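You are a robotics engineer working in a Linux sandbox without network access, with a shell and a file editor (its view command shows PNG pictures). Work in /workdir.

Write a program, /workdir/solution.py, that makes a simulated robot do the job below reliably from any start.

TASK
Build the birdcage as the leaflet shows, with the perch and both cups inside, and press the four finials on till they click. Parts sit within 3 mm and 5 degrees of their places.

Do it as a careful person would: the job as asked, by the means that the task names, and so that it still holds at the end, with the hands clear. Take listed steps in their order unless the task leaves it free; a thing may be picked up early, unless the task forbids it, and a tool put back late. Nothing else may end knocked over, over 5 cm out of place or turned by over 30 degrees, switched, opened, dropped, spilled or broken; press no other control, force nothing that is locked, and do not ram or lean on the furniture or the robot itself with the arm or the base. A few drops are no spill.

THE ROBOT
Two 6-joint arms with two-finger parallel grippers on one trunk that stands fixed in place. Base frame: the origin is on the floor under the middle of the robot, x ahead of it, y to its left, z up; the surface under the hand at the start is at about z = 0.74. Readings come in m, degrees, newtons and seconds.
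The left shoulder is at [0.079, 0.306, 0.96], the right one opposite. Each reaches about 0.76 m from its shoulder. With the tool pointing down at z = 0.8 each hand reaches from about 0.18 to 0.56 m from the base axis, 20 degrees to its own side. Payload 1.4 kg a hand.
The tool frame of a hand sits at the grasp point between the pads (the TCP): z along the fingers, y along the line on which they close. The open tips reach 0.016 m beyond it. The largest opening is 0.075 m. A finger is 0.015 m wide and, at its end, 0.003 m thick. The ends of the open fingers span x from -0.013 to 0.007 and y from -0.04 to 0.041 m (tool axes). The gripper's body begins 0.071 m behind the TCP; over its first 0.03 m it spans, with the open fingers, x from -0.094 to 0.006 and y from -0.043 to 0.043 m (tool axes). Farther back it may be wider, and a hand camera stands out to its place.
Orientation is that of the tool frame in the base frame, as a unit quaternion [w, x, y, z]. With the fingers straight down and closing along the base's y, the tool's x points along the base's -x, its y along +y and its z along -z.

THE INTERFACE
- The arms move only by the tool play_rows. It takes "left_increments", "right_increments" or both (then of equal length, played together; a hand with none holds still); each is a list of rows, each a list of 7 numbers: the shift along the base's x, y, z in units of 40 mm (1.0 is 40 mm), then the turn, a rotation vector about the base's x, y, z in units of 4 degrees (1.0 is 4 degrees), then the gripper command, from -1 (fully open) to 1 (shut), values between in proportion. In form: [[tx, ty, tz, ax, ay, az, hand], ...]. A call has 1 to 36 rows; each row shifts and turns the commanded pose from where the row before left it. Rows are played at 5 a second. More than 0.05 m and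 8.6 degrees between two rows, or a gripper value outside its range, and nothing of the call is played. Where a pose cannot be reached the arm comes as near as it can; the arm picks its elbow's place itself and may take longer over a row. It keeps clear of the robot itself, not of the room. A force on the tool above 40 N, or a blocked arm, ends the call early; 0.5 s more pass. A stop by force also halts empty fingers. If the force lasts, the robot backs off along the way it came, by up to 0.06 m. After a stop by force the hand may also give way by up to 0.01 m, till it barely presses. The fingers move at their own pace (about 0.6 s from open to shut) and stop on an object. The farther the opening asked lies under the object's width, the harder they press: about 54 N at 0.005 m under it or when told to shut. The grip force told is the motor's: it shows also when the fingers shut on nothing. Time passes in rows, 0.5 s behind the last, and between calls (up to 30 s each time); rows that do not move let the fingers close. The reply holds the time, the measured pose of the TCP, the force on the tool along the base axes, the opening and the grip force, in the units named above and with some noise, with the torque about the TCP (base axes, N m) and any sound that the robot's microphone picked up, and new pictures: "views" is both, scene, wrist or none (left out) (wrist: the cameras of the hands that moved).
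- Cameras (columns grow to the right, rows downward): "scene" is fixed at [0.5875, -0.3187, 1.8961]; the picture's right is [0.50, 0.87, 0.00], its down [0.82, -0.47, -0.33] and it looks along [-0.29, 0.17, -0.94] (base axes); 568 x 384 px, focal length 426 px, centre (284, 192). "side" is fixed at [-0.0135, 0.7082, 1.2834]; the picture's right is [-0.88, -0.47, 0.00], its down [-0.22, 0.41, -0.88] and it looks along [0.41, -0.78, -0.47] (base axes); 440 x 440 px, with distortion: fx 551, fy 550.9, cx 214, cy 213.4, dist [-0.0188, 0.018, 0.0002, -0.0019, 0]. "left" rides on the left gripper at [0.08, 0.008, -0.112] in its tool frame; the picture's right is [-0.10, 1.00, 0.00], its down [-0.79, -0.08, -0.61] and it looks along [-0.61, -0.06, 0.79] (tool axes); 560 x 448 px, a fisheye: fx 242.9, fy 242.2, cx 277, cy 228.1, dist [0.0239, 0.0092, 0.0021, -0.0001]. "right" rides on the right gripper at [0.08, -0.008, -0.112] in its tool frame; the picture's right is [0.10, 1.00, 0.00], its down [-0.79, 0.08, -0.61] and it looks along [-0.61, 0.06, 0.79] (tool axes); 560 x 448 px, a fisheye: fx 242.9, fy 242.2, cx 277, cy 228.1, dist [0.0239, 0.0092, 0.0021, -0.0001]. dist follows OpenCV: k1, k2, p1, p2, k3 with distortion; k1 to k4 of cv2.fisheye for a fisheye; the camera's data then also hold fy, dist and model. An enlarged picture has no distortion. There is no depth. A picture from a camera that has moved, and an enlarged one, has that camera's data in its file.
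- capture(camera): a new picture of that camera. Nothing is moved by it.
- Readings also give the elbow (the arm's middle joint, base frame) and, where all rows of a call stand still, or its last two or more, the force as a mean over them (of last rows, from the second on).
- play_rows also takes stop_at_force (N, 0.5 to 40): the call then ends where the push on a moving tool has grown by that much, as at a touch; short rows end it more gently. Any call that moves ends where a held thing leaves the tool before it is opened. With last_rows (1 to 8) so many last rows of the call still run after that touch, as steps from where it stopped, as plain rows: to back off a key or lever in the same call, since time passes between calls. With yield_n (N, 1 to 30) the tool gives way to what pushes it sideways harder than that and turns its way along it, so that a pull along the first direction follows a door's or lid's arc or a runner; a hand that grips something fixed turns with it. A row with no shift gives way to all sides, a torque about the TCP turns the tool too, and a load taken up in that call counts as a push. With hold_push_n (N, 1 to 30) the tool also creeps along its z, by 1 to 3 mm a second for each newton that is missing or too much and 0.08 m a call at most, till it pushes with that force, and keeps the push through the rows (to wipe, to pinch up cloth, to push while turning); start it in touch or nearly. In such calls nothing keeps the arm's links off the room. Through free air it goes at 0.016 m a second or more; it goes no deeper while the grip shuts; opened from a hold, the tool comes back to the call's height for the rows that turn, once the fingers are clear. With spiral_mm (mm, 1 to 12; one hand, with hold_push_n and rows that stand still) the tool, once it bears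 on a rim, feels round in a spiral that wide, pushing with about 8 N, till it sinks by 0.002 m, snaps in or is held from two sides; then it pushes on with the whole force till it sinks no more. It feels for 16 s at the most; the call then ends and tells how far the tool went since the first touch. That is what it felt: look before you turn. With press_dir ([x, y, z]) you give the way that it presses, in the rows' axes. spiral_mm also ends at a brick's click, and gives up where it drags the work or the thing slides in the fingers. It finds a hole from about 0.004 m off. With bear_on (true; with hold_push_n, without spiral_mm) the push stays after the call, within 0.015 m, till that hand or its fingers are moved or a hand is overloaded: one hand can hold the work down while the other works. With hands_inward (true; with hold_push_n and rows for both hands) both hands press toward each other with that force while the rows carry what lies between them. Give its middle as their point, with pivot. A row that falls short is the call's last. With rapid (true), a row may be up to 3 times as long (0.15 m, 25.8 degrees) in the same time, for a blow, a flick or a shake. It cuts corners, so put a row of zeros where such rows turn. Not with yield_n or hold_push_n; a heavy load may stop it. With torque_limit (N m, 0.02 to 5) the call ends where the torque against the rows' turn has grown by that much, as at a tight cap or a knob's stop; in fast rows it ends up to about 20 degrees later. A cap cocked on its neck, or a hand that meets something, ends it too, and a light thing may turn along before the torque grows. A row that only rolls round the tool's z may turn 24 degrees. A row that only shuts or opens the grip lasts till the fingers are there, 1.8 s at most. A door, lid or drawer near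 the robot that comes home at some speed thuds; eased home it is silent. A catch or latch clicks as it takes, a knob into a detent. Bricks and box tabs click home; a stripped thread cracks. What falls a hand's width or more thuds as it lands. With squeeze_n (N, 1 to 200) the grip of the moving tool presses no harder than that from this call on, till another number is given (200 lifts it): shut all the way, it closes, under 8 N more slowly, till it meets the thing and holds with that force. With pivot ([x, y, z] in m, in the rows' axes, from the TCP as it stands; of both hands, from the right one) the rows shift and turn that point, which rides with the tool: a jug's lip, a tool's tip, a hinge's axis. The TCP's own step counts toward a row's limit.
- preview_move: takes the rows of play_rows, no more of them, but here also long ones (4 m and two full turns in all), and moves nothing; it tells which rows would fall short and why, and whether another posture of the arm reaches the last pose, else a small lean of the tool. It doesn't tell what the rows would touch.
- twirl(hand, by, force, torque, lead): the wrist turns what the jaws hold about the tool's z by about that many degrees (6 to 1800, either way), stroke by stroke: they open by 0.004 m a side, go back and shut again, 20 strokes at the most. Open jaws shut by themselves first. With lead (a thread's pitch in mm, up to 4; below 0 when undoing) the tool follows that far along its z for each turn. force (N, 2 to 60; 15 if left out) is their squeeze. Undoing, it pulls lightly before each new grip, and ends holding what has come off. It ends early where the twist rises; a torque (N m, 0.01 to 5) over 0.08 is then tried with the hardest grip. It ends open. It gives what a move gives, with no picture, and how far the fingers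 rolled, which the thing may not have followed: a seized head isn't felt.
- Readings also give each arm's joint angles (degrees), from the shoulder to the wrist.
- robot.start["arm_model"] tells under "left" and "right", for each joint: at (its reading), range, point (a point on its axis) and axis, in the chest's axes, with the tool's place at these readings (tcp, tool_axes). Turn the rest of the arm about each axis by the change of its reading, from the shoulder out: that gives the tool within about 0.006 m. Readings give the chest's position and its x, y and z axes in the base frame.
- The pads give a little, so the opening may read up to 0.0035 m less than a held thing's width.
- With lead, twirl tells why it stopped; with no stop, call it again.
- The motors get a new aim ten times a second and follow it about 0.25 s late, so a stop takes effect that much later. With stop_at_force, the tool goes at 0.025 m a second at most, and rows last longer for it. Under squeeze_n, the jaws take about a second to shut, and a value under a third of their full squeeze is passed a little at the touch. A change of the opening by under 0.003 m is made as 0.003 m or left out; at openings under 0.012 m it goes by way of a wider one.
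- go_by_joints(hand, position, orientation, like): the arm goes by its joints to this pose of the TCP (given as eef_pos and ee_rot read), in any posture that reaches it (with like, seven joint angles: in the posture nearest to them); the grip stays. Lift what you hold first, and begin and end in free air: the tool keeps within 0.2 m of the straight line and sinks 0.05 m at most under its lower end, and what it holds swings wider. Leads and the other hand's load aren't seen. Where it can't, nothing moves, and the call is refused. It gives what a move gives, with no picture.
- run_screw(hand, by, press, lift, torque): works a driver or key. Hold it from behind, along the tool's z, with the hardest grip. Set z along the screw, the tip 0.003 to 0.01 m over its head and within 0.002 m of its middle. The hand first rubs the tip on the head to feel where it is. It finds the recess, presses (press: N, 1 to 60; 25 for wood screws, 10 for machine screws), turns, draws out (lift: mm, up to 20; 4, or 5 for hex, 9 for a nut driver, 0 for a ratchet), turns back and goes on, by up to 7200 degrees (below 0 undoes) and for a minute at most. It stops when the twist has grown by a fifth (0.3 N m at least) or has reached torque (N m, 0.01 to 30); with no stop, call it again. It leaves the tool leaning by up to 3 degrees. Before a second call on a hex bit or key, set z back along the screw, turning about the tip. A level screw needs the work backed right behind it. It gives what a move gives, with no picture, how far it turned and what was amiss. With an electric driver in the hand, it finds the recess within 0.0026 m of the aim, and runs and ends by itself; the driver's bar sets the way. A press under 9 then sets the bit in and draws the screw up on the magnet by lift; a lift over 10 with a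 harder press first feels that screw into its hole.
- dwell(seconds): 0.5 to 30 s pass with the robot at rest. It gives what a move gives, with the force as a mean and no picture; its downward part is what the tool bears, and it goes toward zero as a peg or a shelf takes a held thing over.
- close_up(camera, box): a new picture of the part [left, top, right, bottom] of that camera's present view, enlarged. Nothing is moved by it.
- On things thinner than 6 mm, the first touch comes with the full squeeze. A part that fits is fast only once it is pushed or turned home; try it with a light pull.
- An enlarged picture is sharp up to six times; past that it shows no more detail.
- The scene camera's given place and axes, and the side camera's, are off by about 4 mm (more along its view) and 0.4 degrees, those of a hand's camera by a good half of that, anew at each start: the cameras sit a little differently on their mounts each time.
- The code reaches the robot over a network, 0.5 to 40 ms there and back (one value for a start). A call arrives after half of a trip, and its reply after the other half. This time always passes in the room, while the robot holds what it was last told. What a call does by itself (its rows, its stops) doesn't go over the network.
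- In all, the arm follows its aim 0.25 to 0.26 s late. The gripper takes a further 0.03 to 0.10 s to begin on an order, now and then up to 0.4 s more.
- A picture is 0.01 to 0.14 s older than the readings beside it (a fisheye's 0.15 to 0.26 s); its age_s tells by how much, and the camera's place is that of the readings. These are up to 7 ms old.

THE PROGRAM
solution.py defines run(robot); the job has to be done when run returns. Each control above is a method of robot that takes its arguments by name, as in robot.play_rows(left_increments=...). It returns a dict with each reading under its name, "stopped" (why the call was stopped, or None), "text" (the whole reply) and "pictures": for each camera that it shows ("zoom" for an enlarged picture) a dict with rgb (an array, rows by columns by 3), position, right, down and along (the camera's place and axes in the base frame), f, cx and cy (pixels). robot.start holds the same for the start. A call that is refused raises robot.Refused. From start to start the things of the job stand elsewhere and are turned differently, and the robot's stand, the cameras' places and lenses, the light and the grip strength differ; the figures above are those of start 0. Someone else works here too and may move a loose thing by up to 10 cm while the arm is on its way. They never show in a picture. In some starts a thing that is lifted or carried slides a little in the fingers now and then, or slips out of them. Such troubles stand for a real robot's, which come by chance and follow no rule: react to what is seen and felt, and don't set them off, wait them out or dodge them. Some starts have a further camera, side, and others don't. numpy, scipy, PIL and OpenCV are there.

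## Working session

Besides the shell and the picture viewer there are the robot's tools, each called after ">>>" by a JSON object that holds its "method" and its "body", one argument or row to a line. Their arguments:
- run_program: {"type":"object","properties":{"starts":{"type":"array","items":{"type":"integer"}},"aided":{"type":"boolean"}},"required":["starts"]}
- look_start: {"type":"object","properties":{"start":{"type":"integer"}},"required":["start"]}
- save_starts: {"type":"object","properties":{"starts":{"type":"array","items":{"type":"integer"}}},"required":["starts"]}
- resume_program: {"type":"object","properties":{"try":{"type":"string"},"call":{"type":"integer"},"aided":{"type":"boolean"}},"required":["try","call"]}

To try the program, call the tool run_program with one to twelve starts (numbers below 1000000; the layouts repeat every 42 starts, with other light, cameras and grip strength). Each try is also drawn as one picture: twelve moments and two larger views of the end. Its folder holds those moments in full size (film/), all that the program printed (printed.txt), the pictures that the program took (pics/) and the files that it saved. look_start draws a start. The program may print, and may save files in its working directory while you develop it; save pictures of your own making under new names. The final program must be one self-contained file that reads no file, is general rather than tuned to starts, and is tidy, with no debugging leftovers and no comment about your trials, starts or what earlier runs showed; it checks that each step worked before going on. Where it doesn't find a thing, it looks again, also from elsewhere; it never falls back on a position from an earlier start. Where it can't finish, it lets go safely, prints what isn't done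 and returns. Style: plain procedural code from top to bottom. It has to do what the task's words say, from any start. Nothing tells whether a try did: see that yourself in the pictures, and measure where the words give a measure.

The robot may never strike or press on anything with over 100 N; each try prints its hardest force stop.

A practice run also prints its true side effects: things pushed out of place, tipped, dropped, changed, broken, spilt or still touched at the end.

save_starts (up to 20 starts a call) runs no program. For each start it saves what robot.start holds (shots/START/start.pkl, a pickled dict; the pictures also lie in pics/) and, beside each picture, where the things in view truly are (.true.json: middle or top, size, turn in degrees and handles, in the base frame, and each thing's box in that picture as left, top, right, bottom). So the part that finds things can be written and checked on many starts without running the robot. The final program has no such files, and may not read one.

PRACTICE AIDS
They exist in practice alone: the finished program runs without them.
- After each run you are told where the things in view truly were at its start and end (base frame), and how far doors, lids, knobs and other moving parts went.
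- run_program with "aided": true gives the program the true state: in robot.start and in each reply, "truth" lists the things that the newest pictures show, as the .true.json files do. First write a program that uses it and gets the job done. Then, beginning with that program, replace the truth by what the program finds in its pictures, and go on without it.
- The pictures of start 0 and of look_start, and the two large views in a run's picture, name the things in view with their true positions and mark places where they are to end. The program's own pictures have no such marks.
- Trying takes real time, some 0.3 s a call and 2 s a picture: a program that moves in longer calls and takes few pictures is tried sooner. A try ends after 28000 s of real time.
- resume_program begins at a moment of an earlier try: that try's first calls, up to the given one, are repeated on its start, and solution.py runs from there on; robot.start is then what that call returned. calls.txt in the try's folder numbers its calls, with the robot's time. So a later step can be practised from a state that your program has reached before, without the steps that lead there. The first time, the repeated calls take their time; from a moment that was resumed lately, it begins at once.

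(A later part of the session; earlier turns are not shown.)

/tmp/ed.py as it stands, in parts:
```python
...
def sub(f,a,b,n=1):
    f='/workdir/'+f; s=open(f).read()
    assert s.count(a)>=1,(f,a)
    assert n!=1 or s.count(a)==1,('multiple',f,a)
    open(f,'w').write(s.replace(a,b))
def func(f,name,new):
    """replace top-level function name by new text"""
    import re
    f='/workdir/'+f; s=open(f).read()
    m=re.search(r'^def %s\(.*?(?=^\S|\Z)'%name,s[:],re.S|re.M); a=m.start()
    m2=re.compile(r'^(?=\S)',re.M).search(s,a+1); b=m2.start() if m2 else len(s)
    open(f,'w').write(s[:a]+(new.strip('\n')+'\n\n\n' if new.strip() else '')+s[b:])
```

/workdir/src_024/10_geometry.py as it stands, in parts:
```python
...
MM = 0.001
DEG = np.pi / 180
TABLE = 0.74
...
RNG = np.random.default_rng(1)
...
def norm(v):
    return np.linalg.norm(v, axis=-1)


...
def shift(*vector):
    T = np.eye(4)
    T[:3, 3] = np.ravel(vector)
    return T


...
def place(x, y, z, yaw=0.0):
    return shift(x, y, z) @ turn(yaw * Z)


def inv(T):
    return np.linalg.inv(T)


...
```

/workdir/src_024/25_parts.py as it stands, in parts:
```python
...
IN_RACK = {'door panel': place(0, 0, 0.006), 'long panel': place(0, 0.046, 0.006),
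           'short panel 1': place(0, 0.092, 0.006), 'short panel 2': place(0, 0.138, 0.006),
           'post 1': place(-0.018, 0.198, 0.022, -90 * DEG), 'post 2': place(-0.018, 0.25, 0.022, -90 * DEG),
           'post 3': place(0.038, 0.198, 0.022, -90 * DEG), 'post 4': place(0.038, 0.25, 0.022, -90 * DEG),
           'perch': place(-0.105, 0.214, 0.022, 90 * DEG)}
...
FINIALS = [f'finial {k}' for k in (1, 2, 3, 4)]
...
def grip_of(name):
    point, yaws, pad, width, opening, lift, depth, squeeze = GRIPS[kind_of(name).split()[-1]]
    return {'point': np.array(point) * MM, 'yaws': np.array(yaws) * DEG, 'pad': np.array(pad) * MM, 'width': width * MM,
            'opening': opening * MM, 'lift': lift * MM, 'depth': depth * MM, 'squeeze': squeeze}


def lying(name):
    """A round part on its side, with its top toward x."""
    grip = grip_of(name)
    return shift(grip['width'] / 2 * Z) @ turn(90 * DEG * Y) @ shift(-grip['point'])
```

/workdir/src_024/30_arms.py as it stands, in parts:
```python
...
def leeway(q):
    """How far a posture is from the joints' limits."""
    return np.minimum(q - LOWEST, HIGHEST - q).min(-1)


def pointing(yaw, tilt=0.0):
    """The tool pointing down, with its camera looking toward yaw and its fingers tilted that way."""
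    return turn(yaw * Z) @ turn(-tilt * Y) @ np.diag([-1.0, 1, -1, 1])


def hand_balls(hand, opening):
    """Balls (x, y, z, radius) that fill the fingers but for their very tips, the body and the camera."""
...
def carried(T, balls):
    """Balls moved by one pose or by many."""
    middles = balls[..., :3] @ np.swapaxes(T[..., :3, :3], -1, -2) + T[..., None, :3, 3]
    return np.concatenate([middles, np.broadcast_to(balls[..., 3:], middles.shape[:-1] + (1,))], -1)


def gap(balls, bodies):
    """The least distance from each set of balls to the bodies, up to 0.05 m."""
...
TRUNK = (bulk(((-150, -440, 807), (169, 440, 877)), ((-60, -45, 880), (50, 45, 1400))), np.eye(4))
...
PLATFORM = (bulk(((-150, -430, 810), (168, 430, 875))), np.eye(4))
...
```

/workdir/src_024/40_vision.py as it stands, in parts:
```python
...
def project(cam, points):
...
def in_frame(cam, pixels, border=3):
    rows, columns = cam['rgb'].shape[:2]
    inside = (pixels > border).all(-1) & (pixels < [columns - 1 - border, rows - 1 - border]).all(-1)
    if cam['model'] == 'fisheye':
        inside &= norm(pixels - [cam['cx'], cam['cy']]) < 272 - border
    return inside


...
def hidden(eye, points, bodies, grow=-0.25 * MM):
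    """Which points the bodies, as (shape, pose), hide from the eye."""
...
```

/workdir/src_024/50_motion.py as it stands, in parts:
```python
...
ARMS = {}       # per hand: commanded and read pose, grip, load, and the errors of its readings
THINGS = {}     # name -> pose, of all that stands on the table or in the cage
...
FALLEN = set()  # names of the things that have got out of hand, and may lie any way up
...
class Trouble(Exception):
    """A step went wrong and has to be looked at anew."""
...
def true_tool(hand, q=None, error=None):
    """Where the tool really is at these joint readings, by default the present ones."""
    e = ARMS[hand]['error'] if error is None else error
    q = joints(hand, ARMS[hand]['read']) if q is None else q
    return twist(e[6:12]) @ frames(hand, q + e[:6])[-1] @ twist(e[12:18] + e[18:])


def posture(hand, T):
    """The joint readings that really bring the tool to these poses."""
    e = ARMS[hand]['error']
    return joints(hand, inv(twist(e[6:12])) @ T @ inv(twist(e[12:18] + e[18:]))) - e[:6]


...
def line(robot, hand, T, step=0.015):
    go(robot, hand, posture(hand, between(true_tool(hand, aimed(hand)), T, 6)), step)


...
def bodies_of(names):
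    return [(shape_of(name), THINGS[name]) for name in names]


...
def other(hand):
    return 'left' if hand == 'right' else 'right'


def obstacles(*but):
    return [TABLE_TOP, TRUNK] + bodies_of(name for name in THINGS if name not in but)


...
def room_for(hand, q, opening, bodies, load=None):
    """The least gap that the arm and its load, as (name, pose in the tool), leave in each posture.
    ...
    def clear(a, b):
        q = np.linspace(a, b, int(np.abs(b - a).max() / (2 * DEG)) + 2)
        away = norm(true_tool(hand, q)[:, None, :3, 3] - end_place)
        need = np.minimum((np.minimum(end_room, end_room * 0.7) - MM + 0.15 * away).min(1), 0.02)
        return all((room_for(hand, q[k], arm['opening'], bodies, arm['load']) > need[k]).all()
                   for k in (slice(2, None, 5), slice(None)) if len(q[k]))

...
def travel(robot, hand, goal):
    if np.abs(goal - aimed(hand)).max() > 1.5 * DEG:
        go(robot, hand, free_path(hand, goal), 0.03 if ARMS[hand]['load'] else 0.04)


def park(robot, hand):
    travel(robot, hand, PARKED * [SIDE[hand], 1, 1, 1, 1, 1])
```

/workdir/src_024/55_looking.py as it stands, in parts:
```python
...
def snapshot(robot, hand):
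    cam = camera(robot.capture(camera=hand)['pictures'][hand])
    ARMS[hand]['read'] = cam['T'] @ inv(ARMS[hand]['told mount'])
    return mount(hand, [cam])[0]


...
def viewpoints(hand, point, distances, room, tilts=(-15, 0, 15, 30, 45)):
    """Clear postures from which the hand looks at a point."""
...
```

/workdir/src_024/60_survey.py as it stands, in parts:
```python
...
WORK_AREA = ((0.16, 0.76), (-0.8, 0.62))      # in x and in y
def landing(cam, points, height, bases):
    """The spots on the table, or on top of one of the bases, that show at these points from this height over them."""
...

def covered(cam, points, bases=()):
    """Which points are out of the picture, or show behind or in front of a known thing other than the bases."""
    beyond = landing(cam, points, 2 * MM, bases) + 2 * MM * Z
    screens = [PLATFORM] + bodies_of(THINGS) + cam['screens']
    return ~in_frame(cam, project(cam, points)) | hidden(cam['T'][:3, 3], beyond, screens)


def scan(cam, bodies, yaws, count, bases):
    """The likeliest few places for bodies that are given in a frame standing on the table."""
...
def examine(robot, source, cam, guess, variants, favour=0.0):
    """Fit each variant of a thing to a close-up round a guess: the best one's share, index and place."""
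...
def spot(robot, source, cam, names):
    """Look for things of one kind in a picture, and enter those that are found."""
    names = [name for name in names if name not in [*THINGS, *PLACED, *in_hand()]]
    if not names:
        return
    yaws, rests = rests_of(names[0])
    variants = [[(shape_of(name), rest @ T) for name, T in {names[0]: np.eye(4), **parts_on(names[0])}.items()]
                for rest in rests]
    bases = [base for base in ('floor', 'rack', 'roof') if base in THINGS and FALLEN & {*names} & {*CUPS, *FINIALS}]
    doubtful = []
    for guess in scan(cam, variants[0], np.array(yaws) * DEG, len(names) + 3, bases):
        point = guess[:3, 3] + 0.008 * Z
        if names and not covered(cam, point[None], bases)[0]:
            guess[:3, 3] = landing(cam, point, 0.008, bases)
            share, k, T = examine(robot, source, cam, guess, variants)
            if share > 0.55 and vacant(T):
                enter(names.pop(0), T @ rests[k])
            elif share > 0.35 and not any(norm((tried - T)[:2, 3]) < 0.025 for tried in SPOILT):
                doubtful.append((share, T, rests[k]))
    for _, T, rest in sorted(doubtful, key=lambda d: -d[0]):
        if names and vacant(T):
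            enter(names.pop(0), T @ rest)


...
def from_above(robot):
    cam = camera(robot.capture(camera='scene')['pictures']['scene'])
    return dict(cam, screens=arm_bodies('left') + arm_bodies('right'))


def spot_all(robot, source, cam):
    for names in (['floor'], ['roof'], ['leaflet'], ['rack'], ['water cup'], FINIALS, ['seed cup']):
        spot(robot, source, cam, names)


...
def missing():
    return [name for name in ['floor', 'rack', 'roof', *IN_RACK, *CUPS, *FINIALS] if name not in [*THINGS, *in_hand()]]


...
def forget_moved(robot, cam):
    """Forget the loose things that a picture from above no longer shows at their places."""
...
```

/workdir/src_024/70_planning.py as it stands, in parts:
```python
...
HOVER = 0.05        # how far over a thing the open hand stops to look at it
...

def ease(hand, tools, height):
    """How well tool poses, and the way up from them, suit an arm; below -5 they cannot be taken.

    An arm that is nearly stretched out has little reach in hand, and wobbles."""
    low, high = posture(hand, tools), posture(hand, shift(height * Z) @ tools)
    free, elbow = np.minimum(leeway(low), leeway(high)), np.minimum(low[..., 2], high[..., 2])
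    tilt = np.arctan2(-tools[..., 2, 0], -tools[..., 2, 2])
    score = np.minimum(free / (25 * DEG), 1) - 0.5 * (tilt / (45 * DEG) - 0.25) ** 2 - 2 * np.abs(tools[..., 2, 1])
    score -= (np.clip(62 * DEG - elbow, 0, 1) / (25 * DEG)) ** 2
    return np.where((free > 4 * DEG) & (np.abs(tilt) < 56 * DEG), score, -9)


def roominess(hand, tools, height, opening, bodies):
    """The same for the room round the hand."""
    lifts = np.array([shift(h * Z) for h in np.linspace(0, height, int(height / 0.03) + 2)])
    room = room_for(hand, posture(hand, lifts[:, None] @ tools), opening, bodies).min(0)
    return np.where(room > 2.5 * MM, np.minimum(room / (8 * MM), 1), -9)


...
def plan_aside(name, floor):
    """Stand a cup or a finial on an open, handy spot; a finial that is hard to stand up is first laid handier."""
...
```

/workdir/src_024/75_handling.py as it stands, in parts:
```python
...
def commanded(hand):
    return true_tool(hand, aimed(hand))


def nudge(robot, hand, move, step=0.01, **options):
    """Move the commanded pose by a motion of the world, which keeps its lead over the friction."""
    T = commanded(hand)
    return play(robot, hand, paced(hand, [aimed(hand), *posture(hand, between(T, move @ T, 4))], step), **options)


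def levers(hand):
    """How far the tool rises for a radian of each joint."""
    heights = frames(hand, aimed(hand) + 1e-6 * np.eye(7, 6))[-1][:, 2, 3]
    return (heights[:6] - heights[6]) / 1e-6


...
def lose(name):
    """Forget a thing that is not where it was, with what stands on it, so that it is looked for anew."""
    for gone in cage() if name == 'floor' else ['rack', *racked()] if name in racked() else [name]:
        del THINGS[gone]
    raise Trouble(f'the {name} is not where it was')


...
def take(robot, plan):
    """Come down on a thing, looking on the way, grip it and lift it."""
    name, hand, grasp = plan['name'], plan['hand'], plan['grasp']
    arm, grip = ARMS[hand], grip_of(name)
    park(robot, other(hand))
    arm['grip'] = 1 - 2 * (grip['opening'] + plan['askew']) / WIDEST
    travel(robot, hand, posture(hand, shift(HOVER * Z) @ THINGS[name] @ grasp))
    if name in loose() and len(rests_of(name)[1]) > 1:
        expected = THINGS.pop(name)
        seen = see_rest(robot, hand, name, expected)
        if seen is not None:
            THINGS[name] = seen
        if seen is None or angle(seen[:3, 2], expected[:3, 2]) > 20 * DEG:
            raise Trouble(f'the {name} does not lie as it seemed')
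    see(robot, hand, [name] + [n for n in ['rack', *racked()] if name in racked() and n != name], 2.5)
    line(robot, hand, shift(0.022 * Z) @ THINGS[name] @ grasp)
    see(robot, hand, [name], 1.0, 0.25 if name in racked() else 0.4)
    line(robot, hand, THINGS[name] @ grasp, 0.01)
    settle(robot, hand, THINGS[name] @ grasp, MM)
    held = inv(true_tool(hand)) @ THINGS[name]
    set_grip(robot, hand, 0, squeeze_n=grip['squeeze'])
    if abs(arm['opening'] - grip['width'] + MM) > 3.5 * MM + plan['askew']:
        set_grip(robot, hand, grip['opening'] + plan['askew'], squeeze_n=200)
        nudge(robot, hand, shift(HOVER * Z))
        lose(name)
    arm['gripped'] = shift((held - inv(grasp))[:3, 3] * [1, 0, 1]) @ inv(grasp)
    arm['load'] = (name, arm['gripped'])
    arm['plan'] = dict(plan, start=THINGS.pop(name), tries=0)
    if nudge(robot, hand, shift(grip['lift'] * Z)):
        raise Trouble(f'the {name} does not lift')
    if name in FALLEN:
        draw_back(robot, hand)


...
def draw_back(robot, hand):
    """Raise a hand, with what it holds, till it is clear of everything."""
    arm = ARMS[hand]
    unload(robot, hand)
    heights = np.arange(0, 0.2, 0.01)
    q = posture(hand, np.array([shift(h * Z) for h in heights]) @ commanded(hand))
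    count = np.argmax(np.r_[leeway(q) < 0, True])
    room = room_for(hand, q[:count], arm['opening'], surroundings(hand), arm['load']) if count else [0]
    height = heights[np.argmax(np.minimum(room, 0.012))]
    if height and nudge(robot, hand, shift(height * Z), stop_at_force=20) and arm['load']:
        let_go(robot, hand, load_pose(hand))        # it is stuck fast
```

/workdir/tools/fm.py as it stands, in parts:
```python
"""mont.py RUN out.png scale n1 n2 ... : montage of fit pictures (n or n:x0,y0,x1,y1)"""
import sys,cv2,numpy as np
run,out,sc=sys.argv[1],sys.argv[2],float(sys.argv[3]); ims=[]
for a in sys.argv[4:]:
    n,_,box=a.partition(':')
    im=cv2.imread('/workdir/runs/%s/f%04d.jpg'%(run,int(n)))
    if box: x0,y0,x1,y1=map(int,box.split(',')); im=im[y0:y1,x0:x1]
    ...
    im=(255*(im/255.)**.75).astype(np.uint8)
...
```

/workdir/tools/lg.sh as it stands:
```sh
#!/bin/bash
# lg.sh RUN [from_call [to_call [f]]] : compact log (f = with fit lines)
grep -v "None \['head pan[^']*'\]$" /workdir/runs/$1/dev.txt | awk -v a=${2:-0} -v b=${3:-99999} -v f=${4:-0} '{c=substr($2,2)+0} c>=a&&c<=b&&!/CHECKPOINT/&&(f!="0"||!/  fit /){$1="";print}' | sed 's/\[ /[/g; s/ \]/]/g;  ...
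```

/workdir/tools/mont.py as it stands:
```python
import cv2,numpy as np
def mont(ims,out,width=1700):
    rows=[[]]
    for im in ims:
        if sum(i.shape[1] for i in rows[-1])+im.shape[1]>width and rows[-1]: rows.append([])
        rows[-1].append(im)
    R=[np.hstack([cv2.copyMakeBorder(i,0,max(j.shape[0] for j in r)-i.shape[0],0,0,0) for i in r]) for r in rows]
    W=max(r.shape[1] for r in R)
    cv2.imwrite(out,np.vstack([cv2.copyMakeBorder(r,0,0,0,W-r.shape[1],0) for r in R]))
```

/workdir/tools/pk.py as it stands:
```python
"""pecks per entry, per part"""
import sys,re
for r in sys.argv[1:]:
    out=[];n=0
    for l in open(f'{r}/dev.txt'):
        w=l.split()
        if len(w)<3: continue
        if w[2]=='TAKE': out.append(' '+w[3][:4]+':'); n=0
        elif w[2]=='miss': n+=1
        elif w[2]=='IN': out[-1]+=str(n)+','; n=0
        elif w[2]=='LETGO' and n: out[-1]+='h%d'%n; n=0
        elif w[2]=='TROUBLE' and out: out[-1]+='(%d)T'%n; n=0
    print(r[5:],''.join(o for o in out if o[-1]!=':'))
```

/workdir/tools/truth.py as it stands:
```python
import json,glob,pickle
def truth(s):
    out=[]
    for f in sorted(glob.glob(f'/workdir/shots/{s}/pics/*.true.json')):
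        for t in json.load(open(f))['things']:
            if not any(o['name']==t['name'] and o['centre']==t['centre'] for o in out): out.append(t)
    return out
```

```bash
cd /workdir; cat > exp/e1.py <<'E'
exec(open('/workdir/tools/ed.py').read())
sub('src/70_planning.py','''def ease(hand, tools, height):''','''def raised(tools, height):
    """Tool poses higher up by so much; those under the robot's platform are drawn out from there as well."""
    result = np.array(tools)
    result[..., :3, 3] += height * (Z + X * np.clip((0.19 - tools[..., 0, 3:]) / 0.02, 0, 1))
    return result


def ease(hand, tools, height):''')
sub('src/70_planning.py','posture(hand, shift(height * Z) @ tools)','posture(hand, raised(tools, height))')
sub('src/70_planning.py','''    lifts = np.array([shift(h * Z) for h in np.linspace(0, height, int(height / 0.03) + 2)])
    room = room_for(hand, posture(hand, lifts[:, None] @ tools), opening, bodies).min(0)''','''    way = np.array([raised(tools, h) for h in np.linspace(0, height, int(height / 0.03) + 2)])
    room = room_for(hand, posture(hand, way), opening, bodies).min(0)''')
sub('src/75_handling.py','posture(hand, shift(HOVER * Z) @ THINGS[name] @ grasp))','posture(hand, raised(THINGS[name] @ grasp, HOVER)))')
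sub('src/75_handling.py','line(robot, hand, shift(0.022 * Z) @ THINGS[name] @ grasp)','line(robot, hand, raised(THINGS[name] @ grasp, 0.022))')
sub('src/75_handling.py','''        nudge(robot, hand, shift(HOVER * Z))
        lose(name)''','''        lift(robot, hand, HOVER)
        lose(name)''')
sub('src/75_handling.py',"if nudge(robot, hand, shift(grip['lift'] * Z)):","if lift(robot, hand, grip['lift']):")
sub('src/75_handling.py','''def levers(hand):''','''def lift(robot, hand, height, **options):
    return nudge(robot, hand, raised(commanded(hand), height) @ inv(commanded(hand)), **options)


def levers(hand):''')
sub('src/75_handling.py','q = posture(hand, np.array([shift(h * Z) for h in heights]) @ commanded(hand))','q = posture(hand, np.array([raised(commanded(hand), h) for h in heights]))')
sub('src/75_handling.py',"nudge(robot, hand, shift(height * Z), stop_at_force=20)","lift(robot, hand, height, stop_at_force=20)")
E
python3 exp/e1.py; cat > exp/under.py <<'E'
exec(open('/workdir/tools/dev.py').read())
ck=pickle.load(open('runs/024_start107/ck140.pkl','rb'))
for k,v in ck.items():
    if k in globals() and k!='NOTES':
        globals()[k].clear(); (globals()[k].update if isinstance(v,(dict,set)) else globals()[k].extend)(v)
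goal=place(.32,-.02,.74)
for x in (.17,.16,.15,.14,.13):
    out=[]
    for yaw in list(range(0,360,45))+[None]:
        THINGS['finial 4']=place(x,-.224,.74,(yaw or 0)*DEG)@(lying('finial 4') if yaw is not None else np.eye(4))
        p=plan_aside('finial 4',goal)
        out.append('--' if not p else '%.1f%s'%(p['score'],'a' if p['askew'] else ''))
    print(x,out,flush=True)
E
time python3 exp/under.py
```

```text
0.17 ['1.1a', '1.1a', '1.0a', '1.1a', '1.1a', '1.1a', '1.0a', '1.1a', '1.9']
0.16 ['--', '--', '--', '--', '--', '--', '--', '--', '--']
0.15 ['--', '--', '--', '--', '--', '--', '--', '--', '--']
0.14 ['--', '--', '--', '--', '--', '--', '--', '--', '--']
0.13 ['--', '--', '--', '--', '--', '--', '--', '--', '--']
real	0m41.302s
user	0m37.702s
sys	0m3.613s
```

```bash
cd /workdir; cat > exp/under2.py <<'E'
exec(open('/workdir/tools/dev.py').read())
ck=pickle.load(open('runs/024_start107/ck140.pkl','rb'))
for k,v in ck.items():
    if k in globals() and k!='NOTES':
        globals()[k].clear(); (globals()[k].update if isinstance(v,(dict,set)) else globals()[k].extend)(v)
del THINGS['finial 4']
print(ARMS['right']['error'][:6]/DEG, ARMS['right']['error'][6:9])
g=grip_of('finial 1')
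for y in (-.224,-.05,-.38):
  for x in (.16,.15,.14,.13,.12,.11):
    P=[(yaw,t) for yaw in range(0,360,15) for t in range(-85,86,5)]
    tools=np.array([shift(x,y,.749)@pointing(a*DEG,t*DEG)@shift(-g['pad']) for a,t in P])
    best=[]
    for hand in ARMS:
        way=np.array([raised(tools,h) for h in (0,.025,.05)])
        q=posture(hand,way); ok=leeway(q).min(0)>4*DEG
        room=room_for(hand,q,.043,obstacles()).min(0)
        tru=gap(carried(way,hand_balls(hand,.043)),[TRUNK]).min(0)
        best+=[(round(room[k]/MM,1),round(tru[k]/MM),hand[0],P[k]) for k in np.nonzero(ok)[0]]
    print(y,x,sorted(best,reverse=True)[:4])
E
time python3 exp/under2.py
```

```text
[-0.1189  0.3257  0.1253 -1.6108  1.9384 -0.028 ] [-0.003  -0.0005  0.0039]
-0.224 0.16 [(np.float64(-0.1), 2, 'r', (0, -40)), (np.float64(-0.1), 1, 'r', (345, -40)), (np.float64(-0.7), -1, 'r', (30, -35)), (np.float64(-0.8), -1, 'r', (345, -30))]
-0.224 0.15 [(np.float64(-1.2), -1, 'r', (345, -35)), (np.float64(-1.2), -1, 'r', (15, -35)), (np.float64(-1.2), -1, 'r', (0, -35)), (np.float64(-1.8), -2, 'r', (15, -40))]
-0.224 0.14 [(np.float64(-1.9), -1, 'r', (0, -35)), (np.float64(-2.7), -3, 'r', (345, -40)), (np.float64(-2.7), -3, 'r', (15, -40)), (np.float64(-2.7), -3, 'r', (0, -40))]
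-0.224 0.13 [(np.float64(-2.7), -3, 'r', (0, -40)), (np.float64(-5.1), -5, 'r', (345, -40)), (np.float64(-5.1), -5, 'r', (15, -40)), (np.float64(-9.3), -9, 'r', (330, -40))]
-0.224 0.12 [(np.float64(-6.0), -6, 'r', (15, -40)), (np.float64(-8.7), -5, 'r', (0, -40)), (np.float64(-12.0), -6, 'r', (345, -40)), (np.float64(-14.5), -14, 'r', (330, -45))]
-0.224 0.11 [(np.float64(-15.5), -16, 'r', (15, -40)), (np.float64(-17.1), -10, 'r', (345, -45)), (np.float64(-18.1), -6, 'r', (0, -40)), (np.float64(-18.2), -7, 'r', (0, -45))]
-0.05 0.16 [(np.float64(-0.1), 1, 'l', (15, -40)), (np.float64(-0.7), -1, 'r', (30, -35)), (np.float64(-0.8), -1, 'r', (345, -30)), (np.float64(-0.8), -1, 'r', (15, -30))]
-0.05 0.15 [(np.float64(-0.8), -1, 'r', (345, -30)), (np.float64(-0.8), -1, 'r', (15, -30)), (np.float64(-0.8), -1, 'r', (0, -30)), (np.float64(-0.8), -1, 'l', (345, -30))]
-0.05 0.14 [(np.float64(-0.8), -1, 'r', (0, -30)), (np.float64(-0.8), -1, 'l', (0, -30)), (np.float64(-1.2), -1, 'r', (0, -35)), (np.float64(-1.2), -1, 'l', (0, -35))]
-0.05 0.13 [(np.float64(-2.7), -3, 'r', (0, -40)), (np.float64(-2.7), -3, 'l', (0, -40)), (np.float64(-3.2), -3, 'r', (0, -35)), (np.float64(-3.2), -3, 'l', (0, -35))]
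-0.05 0.12 [(np.float64(-4.7), -5, 'r', (0, -40)), (np.float64(-4.7), -5, 'l', (0, -40)), (np.float64(-6.0), -6, 'r', (345, -40)), (np.float64(-6.0), -6, 'r', (15, -40))]
-0.05 0.11 [(np.float64(-6.0), -6, 'r', (0, -40)), (np.float64(-6.0), -6, 'l', (0, -40)), (np.float64(-9.7), -7, 'r', (0, -45)), (np.float64(-9.7), -7, 'l', (0, -45))]
-0.38 0.16 [(np.float64(-0.1), 3, 'r', (30, -40)), (np.float64(-0.7), -1, 'r', (30, -35)), (np.float64(-0.8), -1, 'r', (345, -30)), (np.float64(-0.8), -1, 'r', (15, -30))]
-0.38 0.15 [(np.float64(-0.8), -1, 'r', (345, -30)), (np.float64(-0.8), -1, 'r', (15, -30)), (np.float64(-0.8), -1, 'r', (0, -30)), (np.float64(-1.2), -1, 'r', (345, -35))]
-0.38 0.14 [(np.float64(-0.8), -1, 'r', (0, -30)), (np.float64(-1.2), -1, 'r', (0, -35)), (np.float64(-2.7), -3, 'r', (345, -40)), (np.float64(-2.7), -3, 'r', (15, -40))]
-0.38 0.13 [(np.float64(-2.7), -3, 'r', (0, -40)), (np.float64(-3.2), -3, 'r', (0, -35)), (np.float64(-5.1), -5, 'r', (345, -40)), (np.float64(-5.1), -5, 'r', (15, -40))]
-0.38 0.12 [(np.float64(-4.7), -5, 'r', (0, -40)), (np.float64(-6.0), -6, 'r', (345, -40)), (np.float64(-6.0), -6, 'r', (15, -40)), (np.float64(-9.7), -5, 'r', (15, -45))]
-0.38 0.11 [(np.float64(-6.0), -6, 'r', (0, -40)), (np.float64(-9.7), -7, 'r', (0, -45)), (np.float64(-10.4), -10, 'r', (345, -45)), (np.float64(-10.4), -10, 'r', (15, -45))]
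real	0m20.608s
user	0m39.722s
sys	0m0.876s
```

```bash
cd /workdir; sed -i 's/for x in (.17,.16,.15,.14,.13):/for x in (.18,.175,.17,.165):/; s/range(0,360,45)/range(0,180,45)/' exp/under.py; python3 exp/under.py; mv src src_tmp; cp -r src_024 src; python3 exp/under.py; rm -r src; mv src_tmp src
```

```text
0.18 ['1.6a', '2.3', '1.6a', '1.5a', '2.3']
0.175 ['1.1a', '2.3', '1.1a', '1.0a', '2.1']
0.17 ['1.1a', '1.1a', '1.0a', '1.1a', '1.9']
0.165 ['--', '--', '--', '--', '--']
0.18 ['--', '--', '--', '--', '--']
0.175 ['--', '--', '--', '--', '--']
0.17 ['--', '--', '--', '--', '--']
0.165 ['--', '--', '--', '--', '--']
```

```bash
cd /workdir; cat > exp/e2.py <<'E'
exec(open('/workdir/tools/ed.py').read())
sub('src/70_planning.py','np.clip((0.19 - tools[..., 0, 3:]) / 0.02, 0, 1)','np.clip((0.21 - tools[..., 0, 3:]) / 0.03, 0, 1)')
sub('src/70_planning.py',"those under the robot's platform are drawn out from there as well","those by the robot's platform are drawn away from it as well")
func('src/60_survey.py','covered','''
def covered(cam, points, bases=()):
    """Which points are out of the picture, or show behind or in front of a known thing other than the bases."""
    beyond = landing(cam, points, 2 * MM, bases) + 2 * MM * Z
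    screens = [PLATFORM] + bodies_of(THINGS) + cam['screens']
    far = norm(points - cam['T'][:3, 3]) > cam.get('range', np.inf)
    return far | ~in_frame(cam, project(cam, points)) | hidden(cam['T'][:3, 3], beyond, screens)
''')
sub('src/60_survey.py','''    doubtful = []
    for guess''','''    alike = bodies_of(name for name in [*FINIALS, 'door panel'] if name in THINGS and names[0] in FINIALS)
    doubtful = []
    for guess''')
sub('src/60_survey.py','''            share, k, T = examine(robot, source, cam, guess, variants)
            if share''','''            share, k, T = examine(robot, source, cam, guess, variants)
            if hidden(cam['T'][:3, 3], T[None, :3, 3] + 0.008 * Z, alike, 8 * MM)[0]:
                continue
            if share''')
func('src/60_survey.py','survey','''
def search_by_hand(robot, above):
    """Look for what is missing with the hands' cameras, above all where the picture from above is blind."""
    spots = np.array([(*spot, TABLE + 0.008) for spot in itertools.product(*(np.arange(*s, 0.02) for s in WORK_AREA))])
    blind, screens = spots[covered(above, spots)], [PLATFORM] + bodies_of(THINGS)
    for x, y in itertools.product((0.28, 0.45, 0.6), (-0.15, -0.45, 0.15)):
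        hand = 'left' if y > 0 else 'right'
        options = viewpoints(hand, (x, y, TABLE), (0.22, 0.3), 0.045) if missing() and not ARMS[hand]['load'] else []
        if len(options):
            near = blind[norm(blind[:, :2] - (x, y)) < 0.2]
            lenses = (true_tool(hand, options) @ ARMS[hand]['mount'])[:, :3, 3]
            unseen = np.array([hidden(lens, near, screens).sum() for lens in lenses])
            score = np.minimum(leeway(options), 0.5) - 0.02 * unseen + RNG.normal(size=len(options)) * 0.1
            park(robot, other(hand))
            travel(robot, hand, options[score.argmax()])
            spot_all(robot, hand, dict(snapshot(robot, hand), range=0.52))


def survey(robot, anew=False):
    """Find whatever is not known, from above and failing that with the hands' cameras."""
    if not (missing() or anew):
        return
    for hand in ARMS:
        park(robot, hand)
    above = from_above(robot)
    forget_moved(robot, above)
    spot_all(robot, 'scene', above)
    search_by_hand(robot, above)
    for name in [name for name in missing() if name in IN_RACK and 'rack' in THINGS]:
        FALLEN.discard(name)        # it may have dropped back into its slot, which the hand will see
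        THINGS[name] = THINGS['rack'] @ IN_RACK[name]
    if missing():
        raise Trouble('nowhere to be seen: ' + ', '.join(missing()))
''')
E
python3 exp/e2.py; tools/build.sh dev; cat tools/mockall.sh; sed -n 1,200p tools/mock.py | head -70
```

```text
2223 solution.py
#!/bin/bash
cd /workdir; export OMP_NUM_THREADS=1 OPENBLAS_NUM_THREADS=1
cp solution.py /tmp/sol_mock.py; cp tools/mock.py /tmp/mock_copy.py
echo ${@:-$(seq 0 41)} | tr ' ' '\n' | xargs -P2 -I{} sh -c 'python3 /tmp/mock_copy.py {} 2>&1 | tr "\n" " " | cut -c1-330; echo' | grep --line-buffered .
"""Kinematic stand-in for the robot: runs solution.py's logic with perfect vision. usage: mock.py [-v] starts..."""
import sys,os,pickle,time,json
sys.path.insert(0,'/workdir/tools')
from truth import truth
verbose='-v' in sys.argv
os.makedirs('/tmp/mock%d'%os.getpid(),exist_ok=True); os.chdir('/tmp/mock%d'%os.getpid())
exec(compile(open('/tmp/sol_mock.py' if os.environ.get('OMP_NUM_THREADS') else '/workdir/solution.py').read(),'solution.py','exec'))
WID={'floor':.063,'roof':.026,'perch':.013,'post':.02,'finial':.018,'seed cup':.036,'water cup':.036}
class Mock:
    class Refused(Exception): pass
    def __init__(s,n):
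        s.start=pickle.load(open(f'/workdir/shots/{n}/start.pkl','rb')); s.T={h:reading(s.start,h) for h in SIDE}; s.o={h:.075 for h in SIDE}; s.clock=0; s.pics=0; s.held={h:None for h in SIDE}
        s.m={h:inv(s.T[h])@camera(s.start['pictures'][h])['T'] for h in SIDE}
    def rep(s):
        r={'stopped':None,'text':'','clock':s.clock,'pictures':{}}
        for h,T in s.T.items(): r.update({h+'_eef_pos':T[:3,3],h+'_ee_rot':np.roll(Rotation.from_matrix(T[:3,:3]).as_quat(),1),h+'_opening':s.o[h],h+'_force':[0,0,0],h+'_torque':[0,0,0],h+'_gripper_force':0})
        return r
    def play_rows(s,**k):
        for h in SIDE:
            R=k.get(h+'_increments')
            if R is None: continue
            assert 0<len(R)<=36; s.clock+=.2*len(R)+.5
            for r in np.array(R):
                assert norm(r[:3])*.04<=.05 and norm(r[3:6])*4<=8.6 and abs(r[6])<=1,r
                s.T[h]=shift(r[:3]*.04)@about(s.T[h][:3,3],r[3:6]*4*DEG)@s.T[h]
                assert leeway(joints(h,s.T[h]))>-1e-3,('limit',h,joints(h,s.T[h])/DEG)
                o=(1-r[6])/2*.075
                if s.held[h] and o>s.held[h]: s.held[h]=None
                if o<.001 and not s.held[h]:
                    c=[(gap(np.r_[apply(s.T[h],[0,0,.006]),0][None,None],bodies_of([n]))[0],n) for n in THINGS if n not in('rack','leaflet')]
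                    d,n=min(c)
                    if d<.004: s.held[h]=WID.get(kind_of(n),.008)
                s.o[h]=s.held[h] or o
        r=s.rep()
        if any(ARMS[h]['load'] and 'finial' in ARMS[h]['load'][0] for h in SIDE) and s.T[h][2,3]>.89: r['text']='snap'
        return r
    def pic(s,c):
        s.pics+=1; p=dict(s.start['pictures'][c])
        if c in SIDE: T=s.T[c]@s.m[c]; p.update(position=T[:3,3],right=T[:3,0],down=T[:3,1],along=T[:3,2])
        return p
    def capture(s,camera): return {'pictures':{camera:s.pic(camera)}}
    def close_up(s,camera,box): return {'pictures':{'zoom':s.pic(camera)}}
    def dwell(s,seconds): s.clock+=seconds; return s.rep()
def fit(cams,bodies,twists,others=(),wide=True):
    return {'move':np.eye(4),'share':.9,'count':100,'twist':np.zeros(6),'unsure':twists*.2}
def lay(n):
    t=truth(n); W={}; g=lambda nm:[place(*x['centre'][:2],TABLE,x['yaw']*DEG) for x in t if x['name']==nm]
    W['floor']=g('cage floor')[0]; W['roof']=g('cage roof')[0]; W['rack']=g('door panel')[0]; W['leaflet']=W['rack']@place(.19,-.14,0)
    for c in('seed cup','water cup'):
        if g(c): W[c]=g(c)[0]
    F=[T@lying('finial') for T in g('finial')]
    for nm,T in zip(FINIALS,F): W[nm]=T
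    r=np.random.default_rng(n)
    for nm in FINIALS+['seed cup','water cup']:
        while nm not in W:
            T=place(r.uniform(.22,.6),r.uniform(-.4,.1),TABLE,r.uniform(0,7))
            if gap(np.r_[T[:3,3]+.01*Z,0][None,None],[(shape_of(k),v) for k,v in W.items()])[0]>.04: W[nm]=T@lying('finial') if 'fin' in nm else T
    return W
def spot(robot,source,cam,names):
    for nm in names:
        if nm not in THINGS and nm in WORLD: enter(nm,WORLD[nm])
def examine(robot,source,cam,guess,variants,favour=0): return .9,0,guess
def see_rest(robot,hand,name,T):
    g=place(*apply(T,grip_of(name)['point'])[:2],TABLE,yaw_of(T))
    return g if T[2,2]>.7 else T
LAST=[0]
_log('pull_floor',lambda r,p:WORLD.__setitem__('floor',shift(p['way']*.85)@THINGS['floor']))
_log('let_go',lambda r,h,T:LAST.__setitem__(0,T))
def checkpoint(label=''): pass
_pd=press_down
```

```bash
cd /workdir; python3 tools/pk.py runs/024*; tools/lg.sh 024_start106 0 9999 | grep -n -E "TAKE post|TAKE door|TAKE roof" 
```

```text
024_start103  fini:(0)T seed:1, wate:1, perc:1, post:1, post:4, post:2, post:2, long:2,2, shor:2,2, shor:2,2, door:2,2, roof:2,2,2,2,h1 fini:1, fini:(0)T fini:1, fini:1, fini:1,
024_start106  seed:1, wate:2, perc:2, post:2, post:1, post:8, post:1, long:2,2, shor:2,2, shor:2,2, door:4,4, roof:2,2,2,2,h1 fini:1, fini:1, fini:2, fini:1,
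024_start107  fini:(0)T fini:(0)T fini:(0)T fini:(0)T fini:(0)T seed:2, wate:2, perc:1, post:2, post:1, post:1, post:1, long:2,2, shor:2,2, shor:2,2, door:2,2, roof:2,2,2,2,h1 fini:1, fini:1, fini:1, fini:(0)T fini:(0)T fini:(0)T fini:(0)T fini:(0)T fini:(0)T fini:(0)T(0)T
024_start99  seed:(0)T seed:1, wate:1, perc:1, post:1, post:1, post:1, post:1, long:2,2, shor:2,2, shor:2,2, door:2,2, roof:8,2,1,2,h1 fini:1, fini:1, fini:1, fini:1,
63:#273 TAKE post 1 left 3.34 [16 34 85 68 -10 107]>[-55 30 91 56 8 -54] to [258 -30 764]/-0
71:#312 TAKE post 2 left 3.88 [19 33 88 53 23 -68]>[-40 40 76 51 -20 48] to [388 -32 764]/90
78:#347 TAKE post 3 left 3.96 [15 36 82 45 -5 16]>[-21 24 100 52 -20 70] to [390 148 764]/180
92:#404 TAKE post 4 left 3.96 [22 40 77 48 -7 22]>[-36 -4 134 36 11 -33] to [261 150 764]/-90
132:#594 TAKE door panel left 3.20 [-15 13 134 -13 11 -9]>[-22 24 108 27 -46 59] to [392 58 764]/-91
149:#672 TAKE roof right 3.88 [-6 28 109 41 -23 87]>[52 25 77 53 -0 10] to [327 58 894]/-91
```

```bash
cd /workdir; tools/lg.sh 024_start106 347 404 f | cut -c1-130
```

```text
#347 fit 251 locate<see_cage ['floor'] x1 share .58 n 926 [0 -.9 1.2] [-.1 .1 -.1]
#347 fit 252 locate<see_cage ['floor'] x1 share .61 n 926 [.4 -.7 2.1] [-0 0 -.1]
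#347 fit 253 locate<see_cage ['floor'] x1 share .61 n 926 [.5 -.5 2.5] [-0 -.1 -.1]
#347 fit 254 locate<see_cage ['floor'] x1 share .60 n 926 [.5 -.5 2.3] [-0 -0 -.1]
#347 fit 255 check_seat<g ['post'] x1 share .60 n 217 [.5 -1.4 -1] [-.1 -.1 -0]
#347 SITS post 2
#347 TAKE post 3 left 3.96 [15 36 82 45 -5 16]>[-21 24 100 52 -20 70] to [390 148 764]/180
#349 fit 256 locate<see ['post'] x1 share .64 n 1462 [-1.6 .5 -1] [.3 -.3 0]
#351 fit 257 locate<see ['post'] x1 share .73 n 181 [1.4 .1 .8] [0 0 -.9]
#355 held .0192 [-.7 -.1 -1.8]
#357 fit 258 locate<see_cage ['floor'] x1 share .53 n 971 [.8 2.6 -.2] [-0 -.2 .2]
#357 fit 259 locate<see_cage ['floor'] x1 share .53 n 954 [.9 2.6 -.2] [-.1 -.3 .3]
#357 fit 260 locate<see_cage ['floor'] x1 share .53 n 956 [.9 2.5 -.1] [-.2 -.3 .3]
#357 fit 261 locate<see_cage ['floor'] x1 share .54 n 975 [.9 2.6 -.2] [-.1 -.3 .3]
#357 fit 262 seen<see_load ['post'] x1 share .50 n 177 [-.4 -.8 1.5] [.1 .1 0]
#357 fit 263 seen<<genexpr> ['post'] x1 share .53 n 175 [-.4 -1 1.1] [.4 .1 .1]
#357 fit 264 seen<<genexpr> ['post'] x1 share .53 n 175 [-.4 -1 1.1] [.4 .1 .1]
#367 TOUCH [-7.2 .1 -.8] [-0 .2 .1] F [1.9 -.5 13.3]
#368 fit 265 locate<see_cage ['floor'] x1 share .50 n 732 [1.4 .5 1.3] [-.1 0 .2]
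#368 fit 266 locate<see_cage ['floor'] x1 share .50 n 732 [1.6 .6 1.5] [-.3 0 .4]
#368 fit 267 locate<see_cage ['floor'] x1 share .48 n 731 [1.7 .6 1.8] [-.5 0 .5]
#368 fit 268 locate<see_cage ['floor'] x1 share .50 n 732 [1.6 .6 1.6] [-.3 0 .4]
#370 fit 269 locate<see_cage ['floor'] x2 share .51 n 785 [-.1 0 -.1] [-.1 0 .2]
#370 fit 270 locate<see_cage ['floor'] x2 share .51 n 784 [-.1 -.1 -.2] [-.2 0 .2]
#370 fit 271 locate<see_cage ['floor'] x2 share .51 n 785 [-.1 -.2 -.1] [-.3 0 .2]
#370 fit 272 locate<see_cage ['floor'] x2 share .51 n 785 [-.1 -.2 -.1] [-.3 0 .2]
#370 fit 273 seen<see_load ['post'] x2 share .49 n 270 [-.1 -4.8 -1.2] [-2.1 .2 .1]
#370 fit 274 seen<<genexpr> ['post'] x2 share .48 n 273 [.2 -4.2 -.2] [-2.7 .1 .2]
#370 fit 275 seen<<genexpr> ['post'] x2 share .48 n 273 [.2 -4.2 -.2] [-2.7 .2 .2]
#370 miss [-7.01 -5.24 0] [-7 -5.2 .3] [-1.9 .1 -.3] F [1.9 -.5 13.3]
#373 fit 276 locate<see_cage ['floor'] x2 share .47 n 907 [-.4 -.6 -.1] [-0 -0 -.3]
#373 fit 277 locate<see_cage ['floor'] x2 share .47 n 908 [-.4 -.6 -.1] [-0 -.1 -.3]
#373 fit 278 locate<see_cage ['floor'] x2 share .47 n 907 [-.4 -.6 -.1] [-0 -.1 -.3]
#373 fit 279 locate<see_cage ['floor'] x2 share .47 n 907 [-.4 -.6 -.1] [-0 -.1 -.3]
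#373 fit 280 seen<see_load ['post'] x2 share .48 n 272 [-.1 -1.3 -.4] [-.7 0 -.2]
#373 fit 281 seen<<genexpr> ['post'] x2 share .48 n 274 [0 -1 -0] [-.9 0 -.3]
#373 fit 282 seen<<genexpr> ['post'] x2 share .48 n 274 [0 -1.1 -.1] [-1 -0 -.2]
#373 miss [-.13 -1.19 0] [-.1 -1.2 .5] [-.8 .2 .1] F [2.5 -.8 8.2]
#376 fit 283 locate<see_cage ['floor'] x2 share .48 n 915 [-.2 -.1 -0] [-0 -0 -0]
#376 fit 284 locate<see_cage ['floor'] x2 share .48 n 913 [-.2 -.2 -0] [-.1 -0 -0]
#376 fit 285 locate<see_cage ['floor'] x2 share .48 n 910 [-.2 -.2 0] [-.1 -0 0]
#376 fit 286 locate<see_cage ['floor'] x2 share .48 n 912 [-.2 -.2 -0] [-.1 -0 -0]
#376 fit 287 seen<see_load ['post'] x2 share .51 n 278 [-0 .6 -.2] [0 0 -0]
#376 fit 288 seen<<genexpr> ['post'] x2 share .51 n 280 [-0 .7 0] [-.1 .1 -.1]
#376 fit 289 seen<<genexpr> ['post'] x2 share .50 n 278 [.2 .7 .2] [-.1 -.1 .1]
#376 miss [-.61 1.27 0] [-.6 1.3 .5] [0 .1 .1] F [3.5 -.5 7.7]
#379 fit 290 locate<see_cage ['floor'] x2 share .47 n 930 [-.4 -.1 -0] [-0 -0 -0]
#379 fit 291 locate<see_cage ['floor'] x2 share .46 n 930 [-.4 -.2 -.1] [-0 0 -.1]
#379 fit 292 locate<see_cage ['floor'] x2 share .46 n 929 [-.4 -.2 -.1] [-.1 0 -.1]
#379 fit 293 locate<see_cage ['floor'] x2 share .47 n 930 [-.4 -.2 -.1] [-0 0 -.1]
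#379 fit 294 seen<see_load ['post'] x2 share .51 n 277 [.4 2 -.4] [1 -.2 .1]
#379 fit 295 seen<<genexpr> ['post'] x2 share .51 n 276 [.4 2 -.5] [1 -.2 .2]
#379 fit 296 seen<<genexpr> ['post'] x2 share .51 n 276 [.4 1.9 -.5] [1.1 -.2 .2]
#379 miss [1.26 2.35 0] [1.3 2.3 .3] [1 -.3 .2] F [1.9 -.3 10.2]
#382 fit 297 locate<see_cage ['floor'] x2 share .47 n 909 [1.1 .7 -.1] [0 -0 .1]
#382 fit 298 locate<see_cage ['floor'] x2 share .47 n 912 [1.1 .7 -.1] [0 0 .1]
#382 fit 299 locate<see_cage ['floor'] x2 share .47 n 912 [1.1 .7 -0] [-0 0 .1]
#382 fit 300 locate<see_cage ['floor'] x2 share .48 n 910 [1.1 .7 -.1] [-0 0 .1]
#382 fit 301 seen<see_load ['post'] x2 share .64 n 278 [.5 3.2 -1.4] [1.2 -.5 .5]
#382 miss [.28 2.9 0] [.3 2.9 .4] [1.3 -.7 .5] F [2.9 -.2 7.8]
#385 fit 302 locate<see_cage ['floor'] x2 share .51 n 841 [-.2 .2 .1] [-0 0 .1]
#385 fit 303 locate<see_cage ['floor'] x2 share .50 n 839 [-.2 .2 .2] [-0 0 .1]
#385 fit 304 locate<see_cage ['floor'] x2 share .51 n 841 [-.1 .1 .3] [-.1 .1 .2]
#385 fit 305 locate<see_cage ['floor'] x2 share .51 n 840 [-.2 .1 .2] [-.1 .1 .1]
#385 fit 306 seen<see_load ['post'] x2 share .51 n 274 [-.2 -4.3 .1] [-1.6 .2 -.1]
#385 fit 307 seen<<genexpr> ['post'] x2 share .52 n 273 [-.2 -4.3 .1] [-1.6 .2 -.1]
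#385 fit 308 seen<<genexpr> ['post'] x2 share .52 n 273 [-.2 -4.3 .1] [-1.6 .2 -.1]
#385 miss [-1.53 -2.41 0] [-1.5 -2.4 .4] [-1.3 .2 .2] F [1.1 -1 11.1]
#389 fit 309 locate<see_cage ['floor'] x2 share .48 n 919 [-.1 -.2 0] [-0 0 -.1]
#389 fit 310 locate<see_cage ['floor'] x2 share .48 n 919 [-.1 -.2 0] [-0 0 -.1]
#389 fit 311 locate<see_cage ['floor'] x2 share .48 n 919 [-.1 -.3 0] [-0 0 -.1]
#389 fit 312 locate<see_cage ['floor'] x2 share .48 n 919 [-.1 -.3 0] [-0 0 -.1]
#389 fit 313 seen<see_load ['post'] x2 share .50 n 272 [-.1 4.2 -.4] [2.3 .1 -0]
#389 fit 314 seen<<genexpr> ['post'] x2 share .53 n 273 [.2 3.9 -.9] [2.4 -.3 .3]
#389 fit 315 seen<<genexpr> ['post'] x2 share .53 n 273 [.2 3.9 -1] [2.4 -.3 .2]
#389 miss [1.04 2.82 0] [1 2.8 .1] [2.4 -0 .1] F [-1.7 -.1 10.8]
#392 fit 316 locate<see_cage ['floor'] x2 share .51 n 860 [.3 -.1 -.2] [-0 -0 0]
#392 fit 317 locate<see_cage ['floor'] x2 share .50 n 860 [.3 -.1 -.3] [-0 -.1 0]
#392 fit 318 locate<see_cage ['floor'] x2 share .50 n 860 [.3 -.2 -.3] [-.1 -.1 0]
#392 fit 319 locate<see_cage ['floor'] x2 share .51 n 860 [.3 -.1 -.2] [-0 -.1 0]
#392 fit 320 seen<see_load ['post'] x2 share .49 n 273 [0 -3 -.3] [-1.3 0 -.1]
#392 fit 321 seen<<genexpr> ['post'] x2 share .46 n 272 [-0 -7 .6] [-3.5 .1 -.1]
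#392 fit 322 seen<<genexpr> ['post'] x2 share .47 n 271 [-0 -7.1 .5] [-3.5 .1 -.1]
#392 miss [-.42 0 0] [-.4 0 .3] [-.7 .2 .1] F [2 -.5 12.4]
#396 IN [-.6 -3.9 -7.5] [-.3 .1 .1] F [1.3 .3 .4]
#400 LETGO post 3 [-.3 -3 .6] [-.4 .1 .3] [.1 -.3 8.6]
#404 fit 323 locate<see_cage ['floor'] x1 share .45 n 1007 [.7 -.8 1.1] [0 0 -.3]
#404 fit 324 locate<see_cage ['floor'] x1 share .46 n 1009 [1.1 -.6 1.8] [-0 0 -.2]
#404 fit 325 locate<see_cage ['floor'] x1 share .45 n 1012 [1.2 -.4 2.3] [-.1 0 -.1]
#404 fit 326 locate<see_cage ['floor'] x1 share .45 n 1012 [1.2 -.5 2.1] [-.1 0 -.1]
#404 fit 327 check_seat<g ['post'] x1 share .52 n 180 [.2 -0 -.2] [.2 -.1 -0]
#404 SITS post 3
#404 TAKE post 4 left 3.96 [22 40 77 48 -7 22]>[-36 -4 134 36 11 -33] to [261 150 764]/-90
```

```bash
cd /workdir; python3 tools/fm.py 024_start106 my/t.png 0.74 273 280 287 294 301 306 313 320
```

```text
(no output)
```

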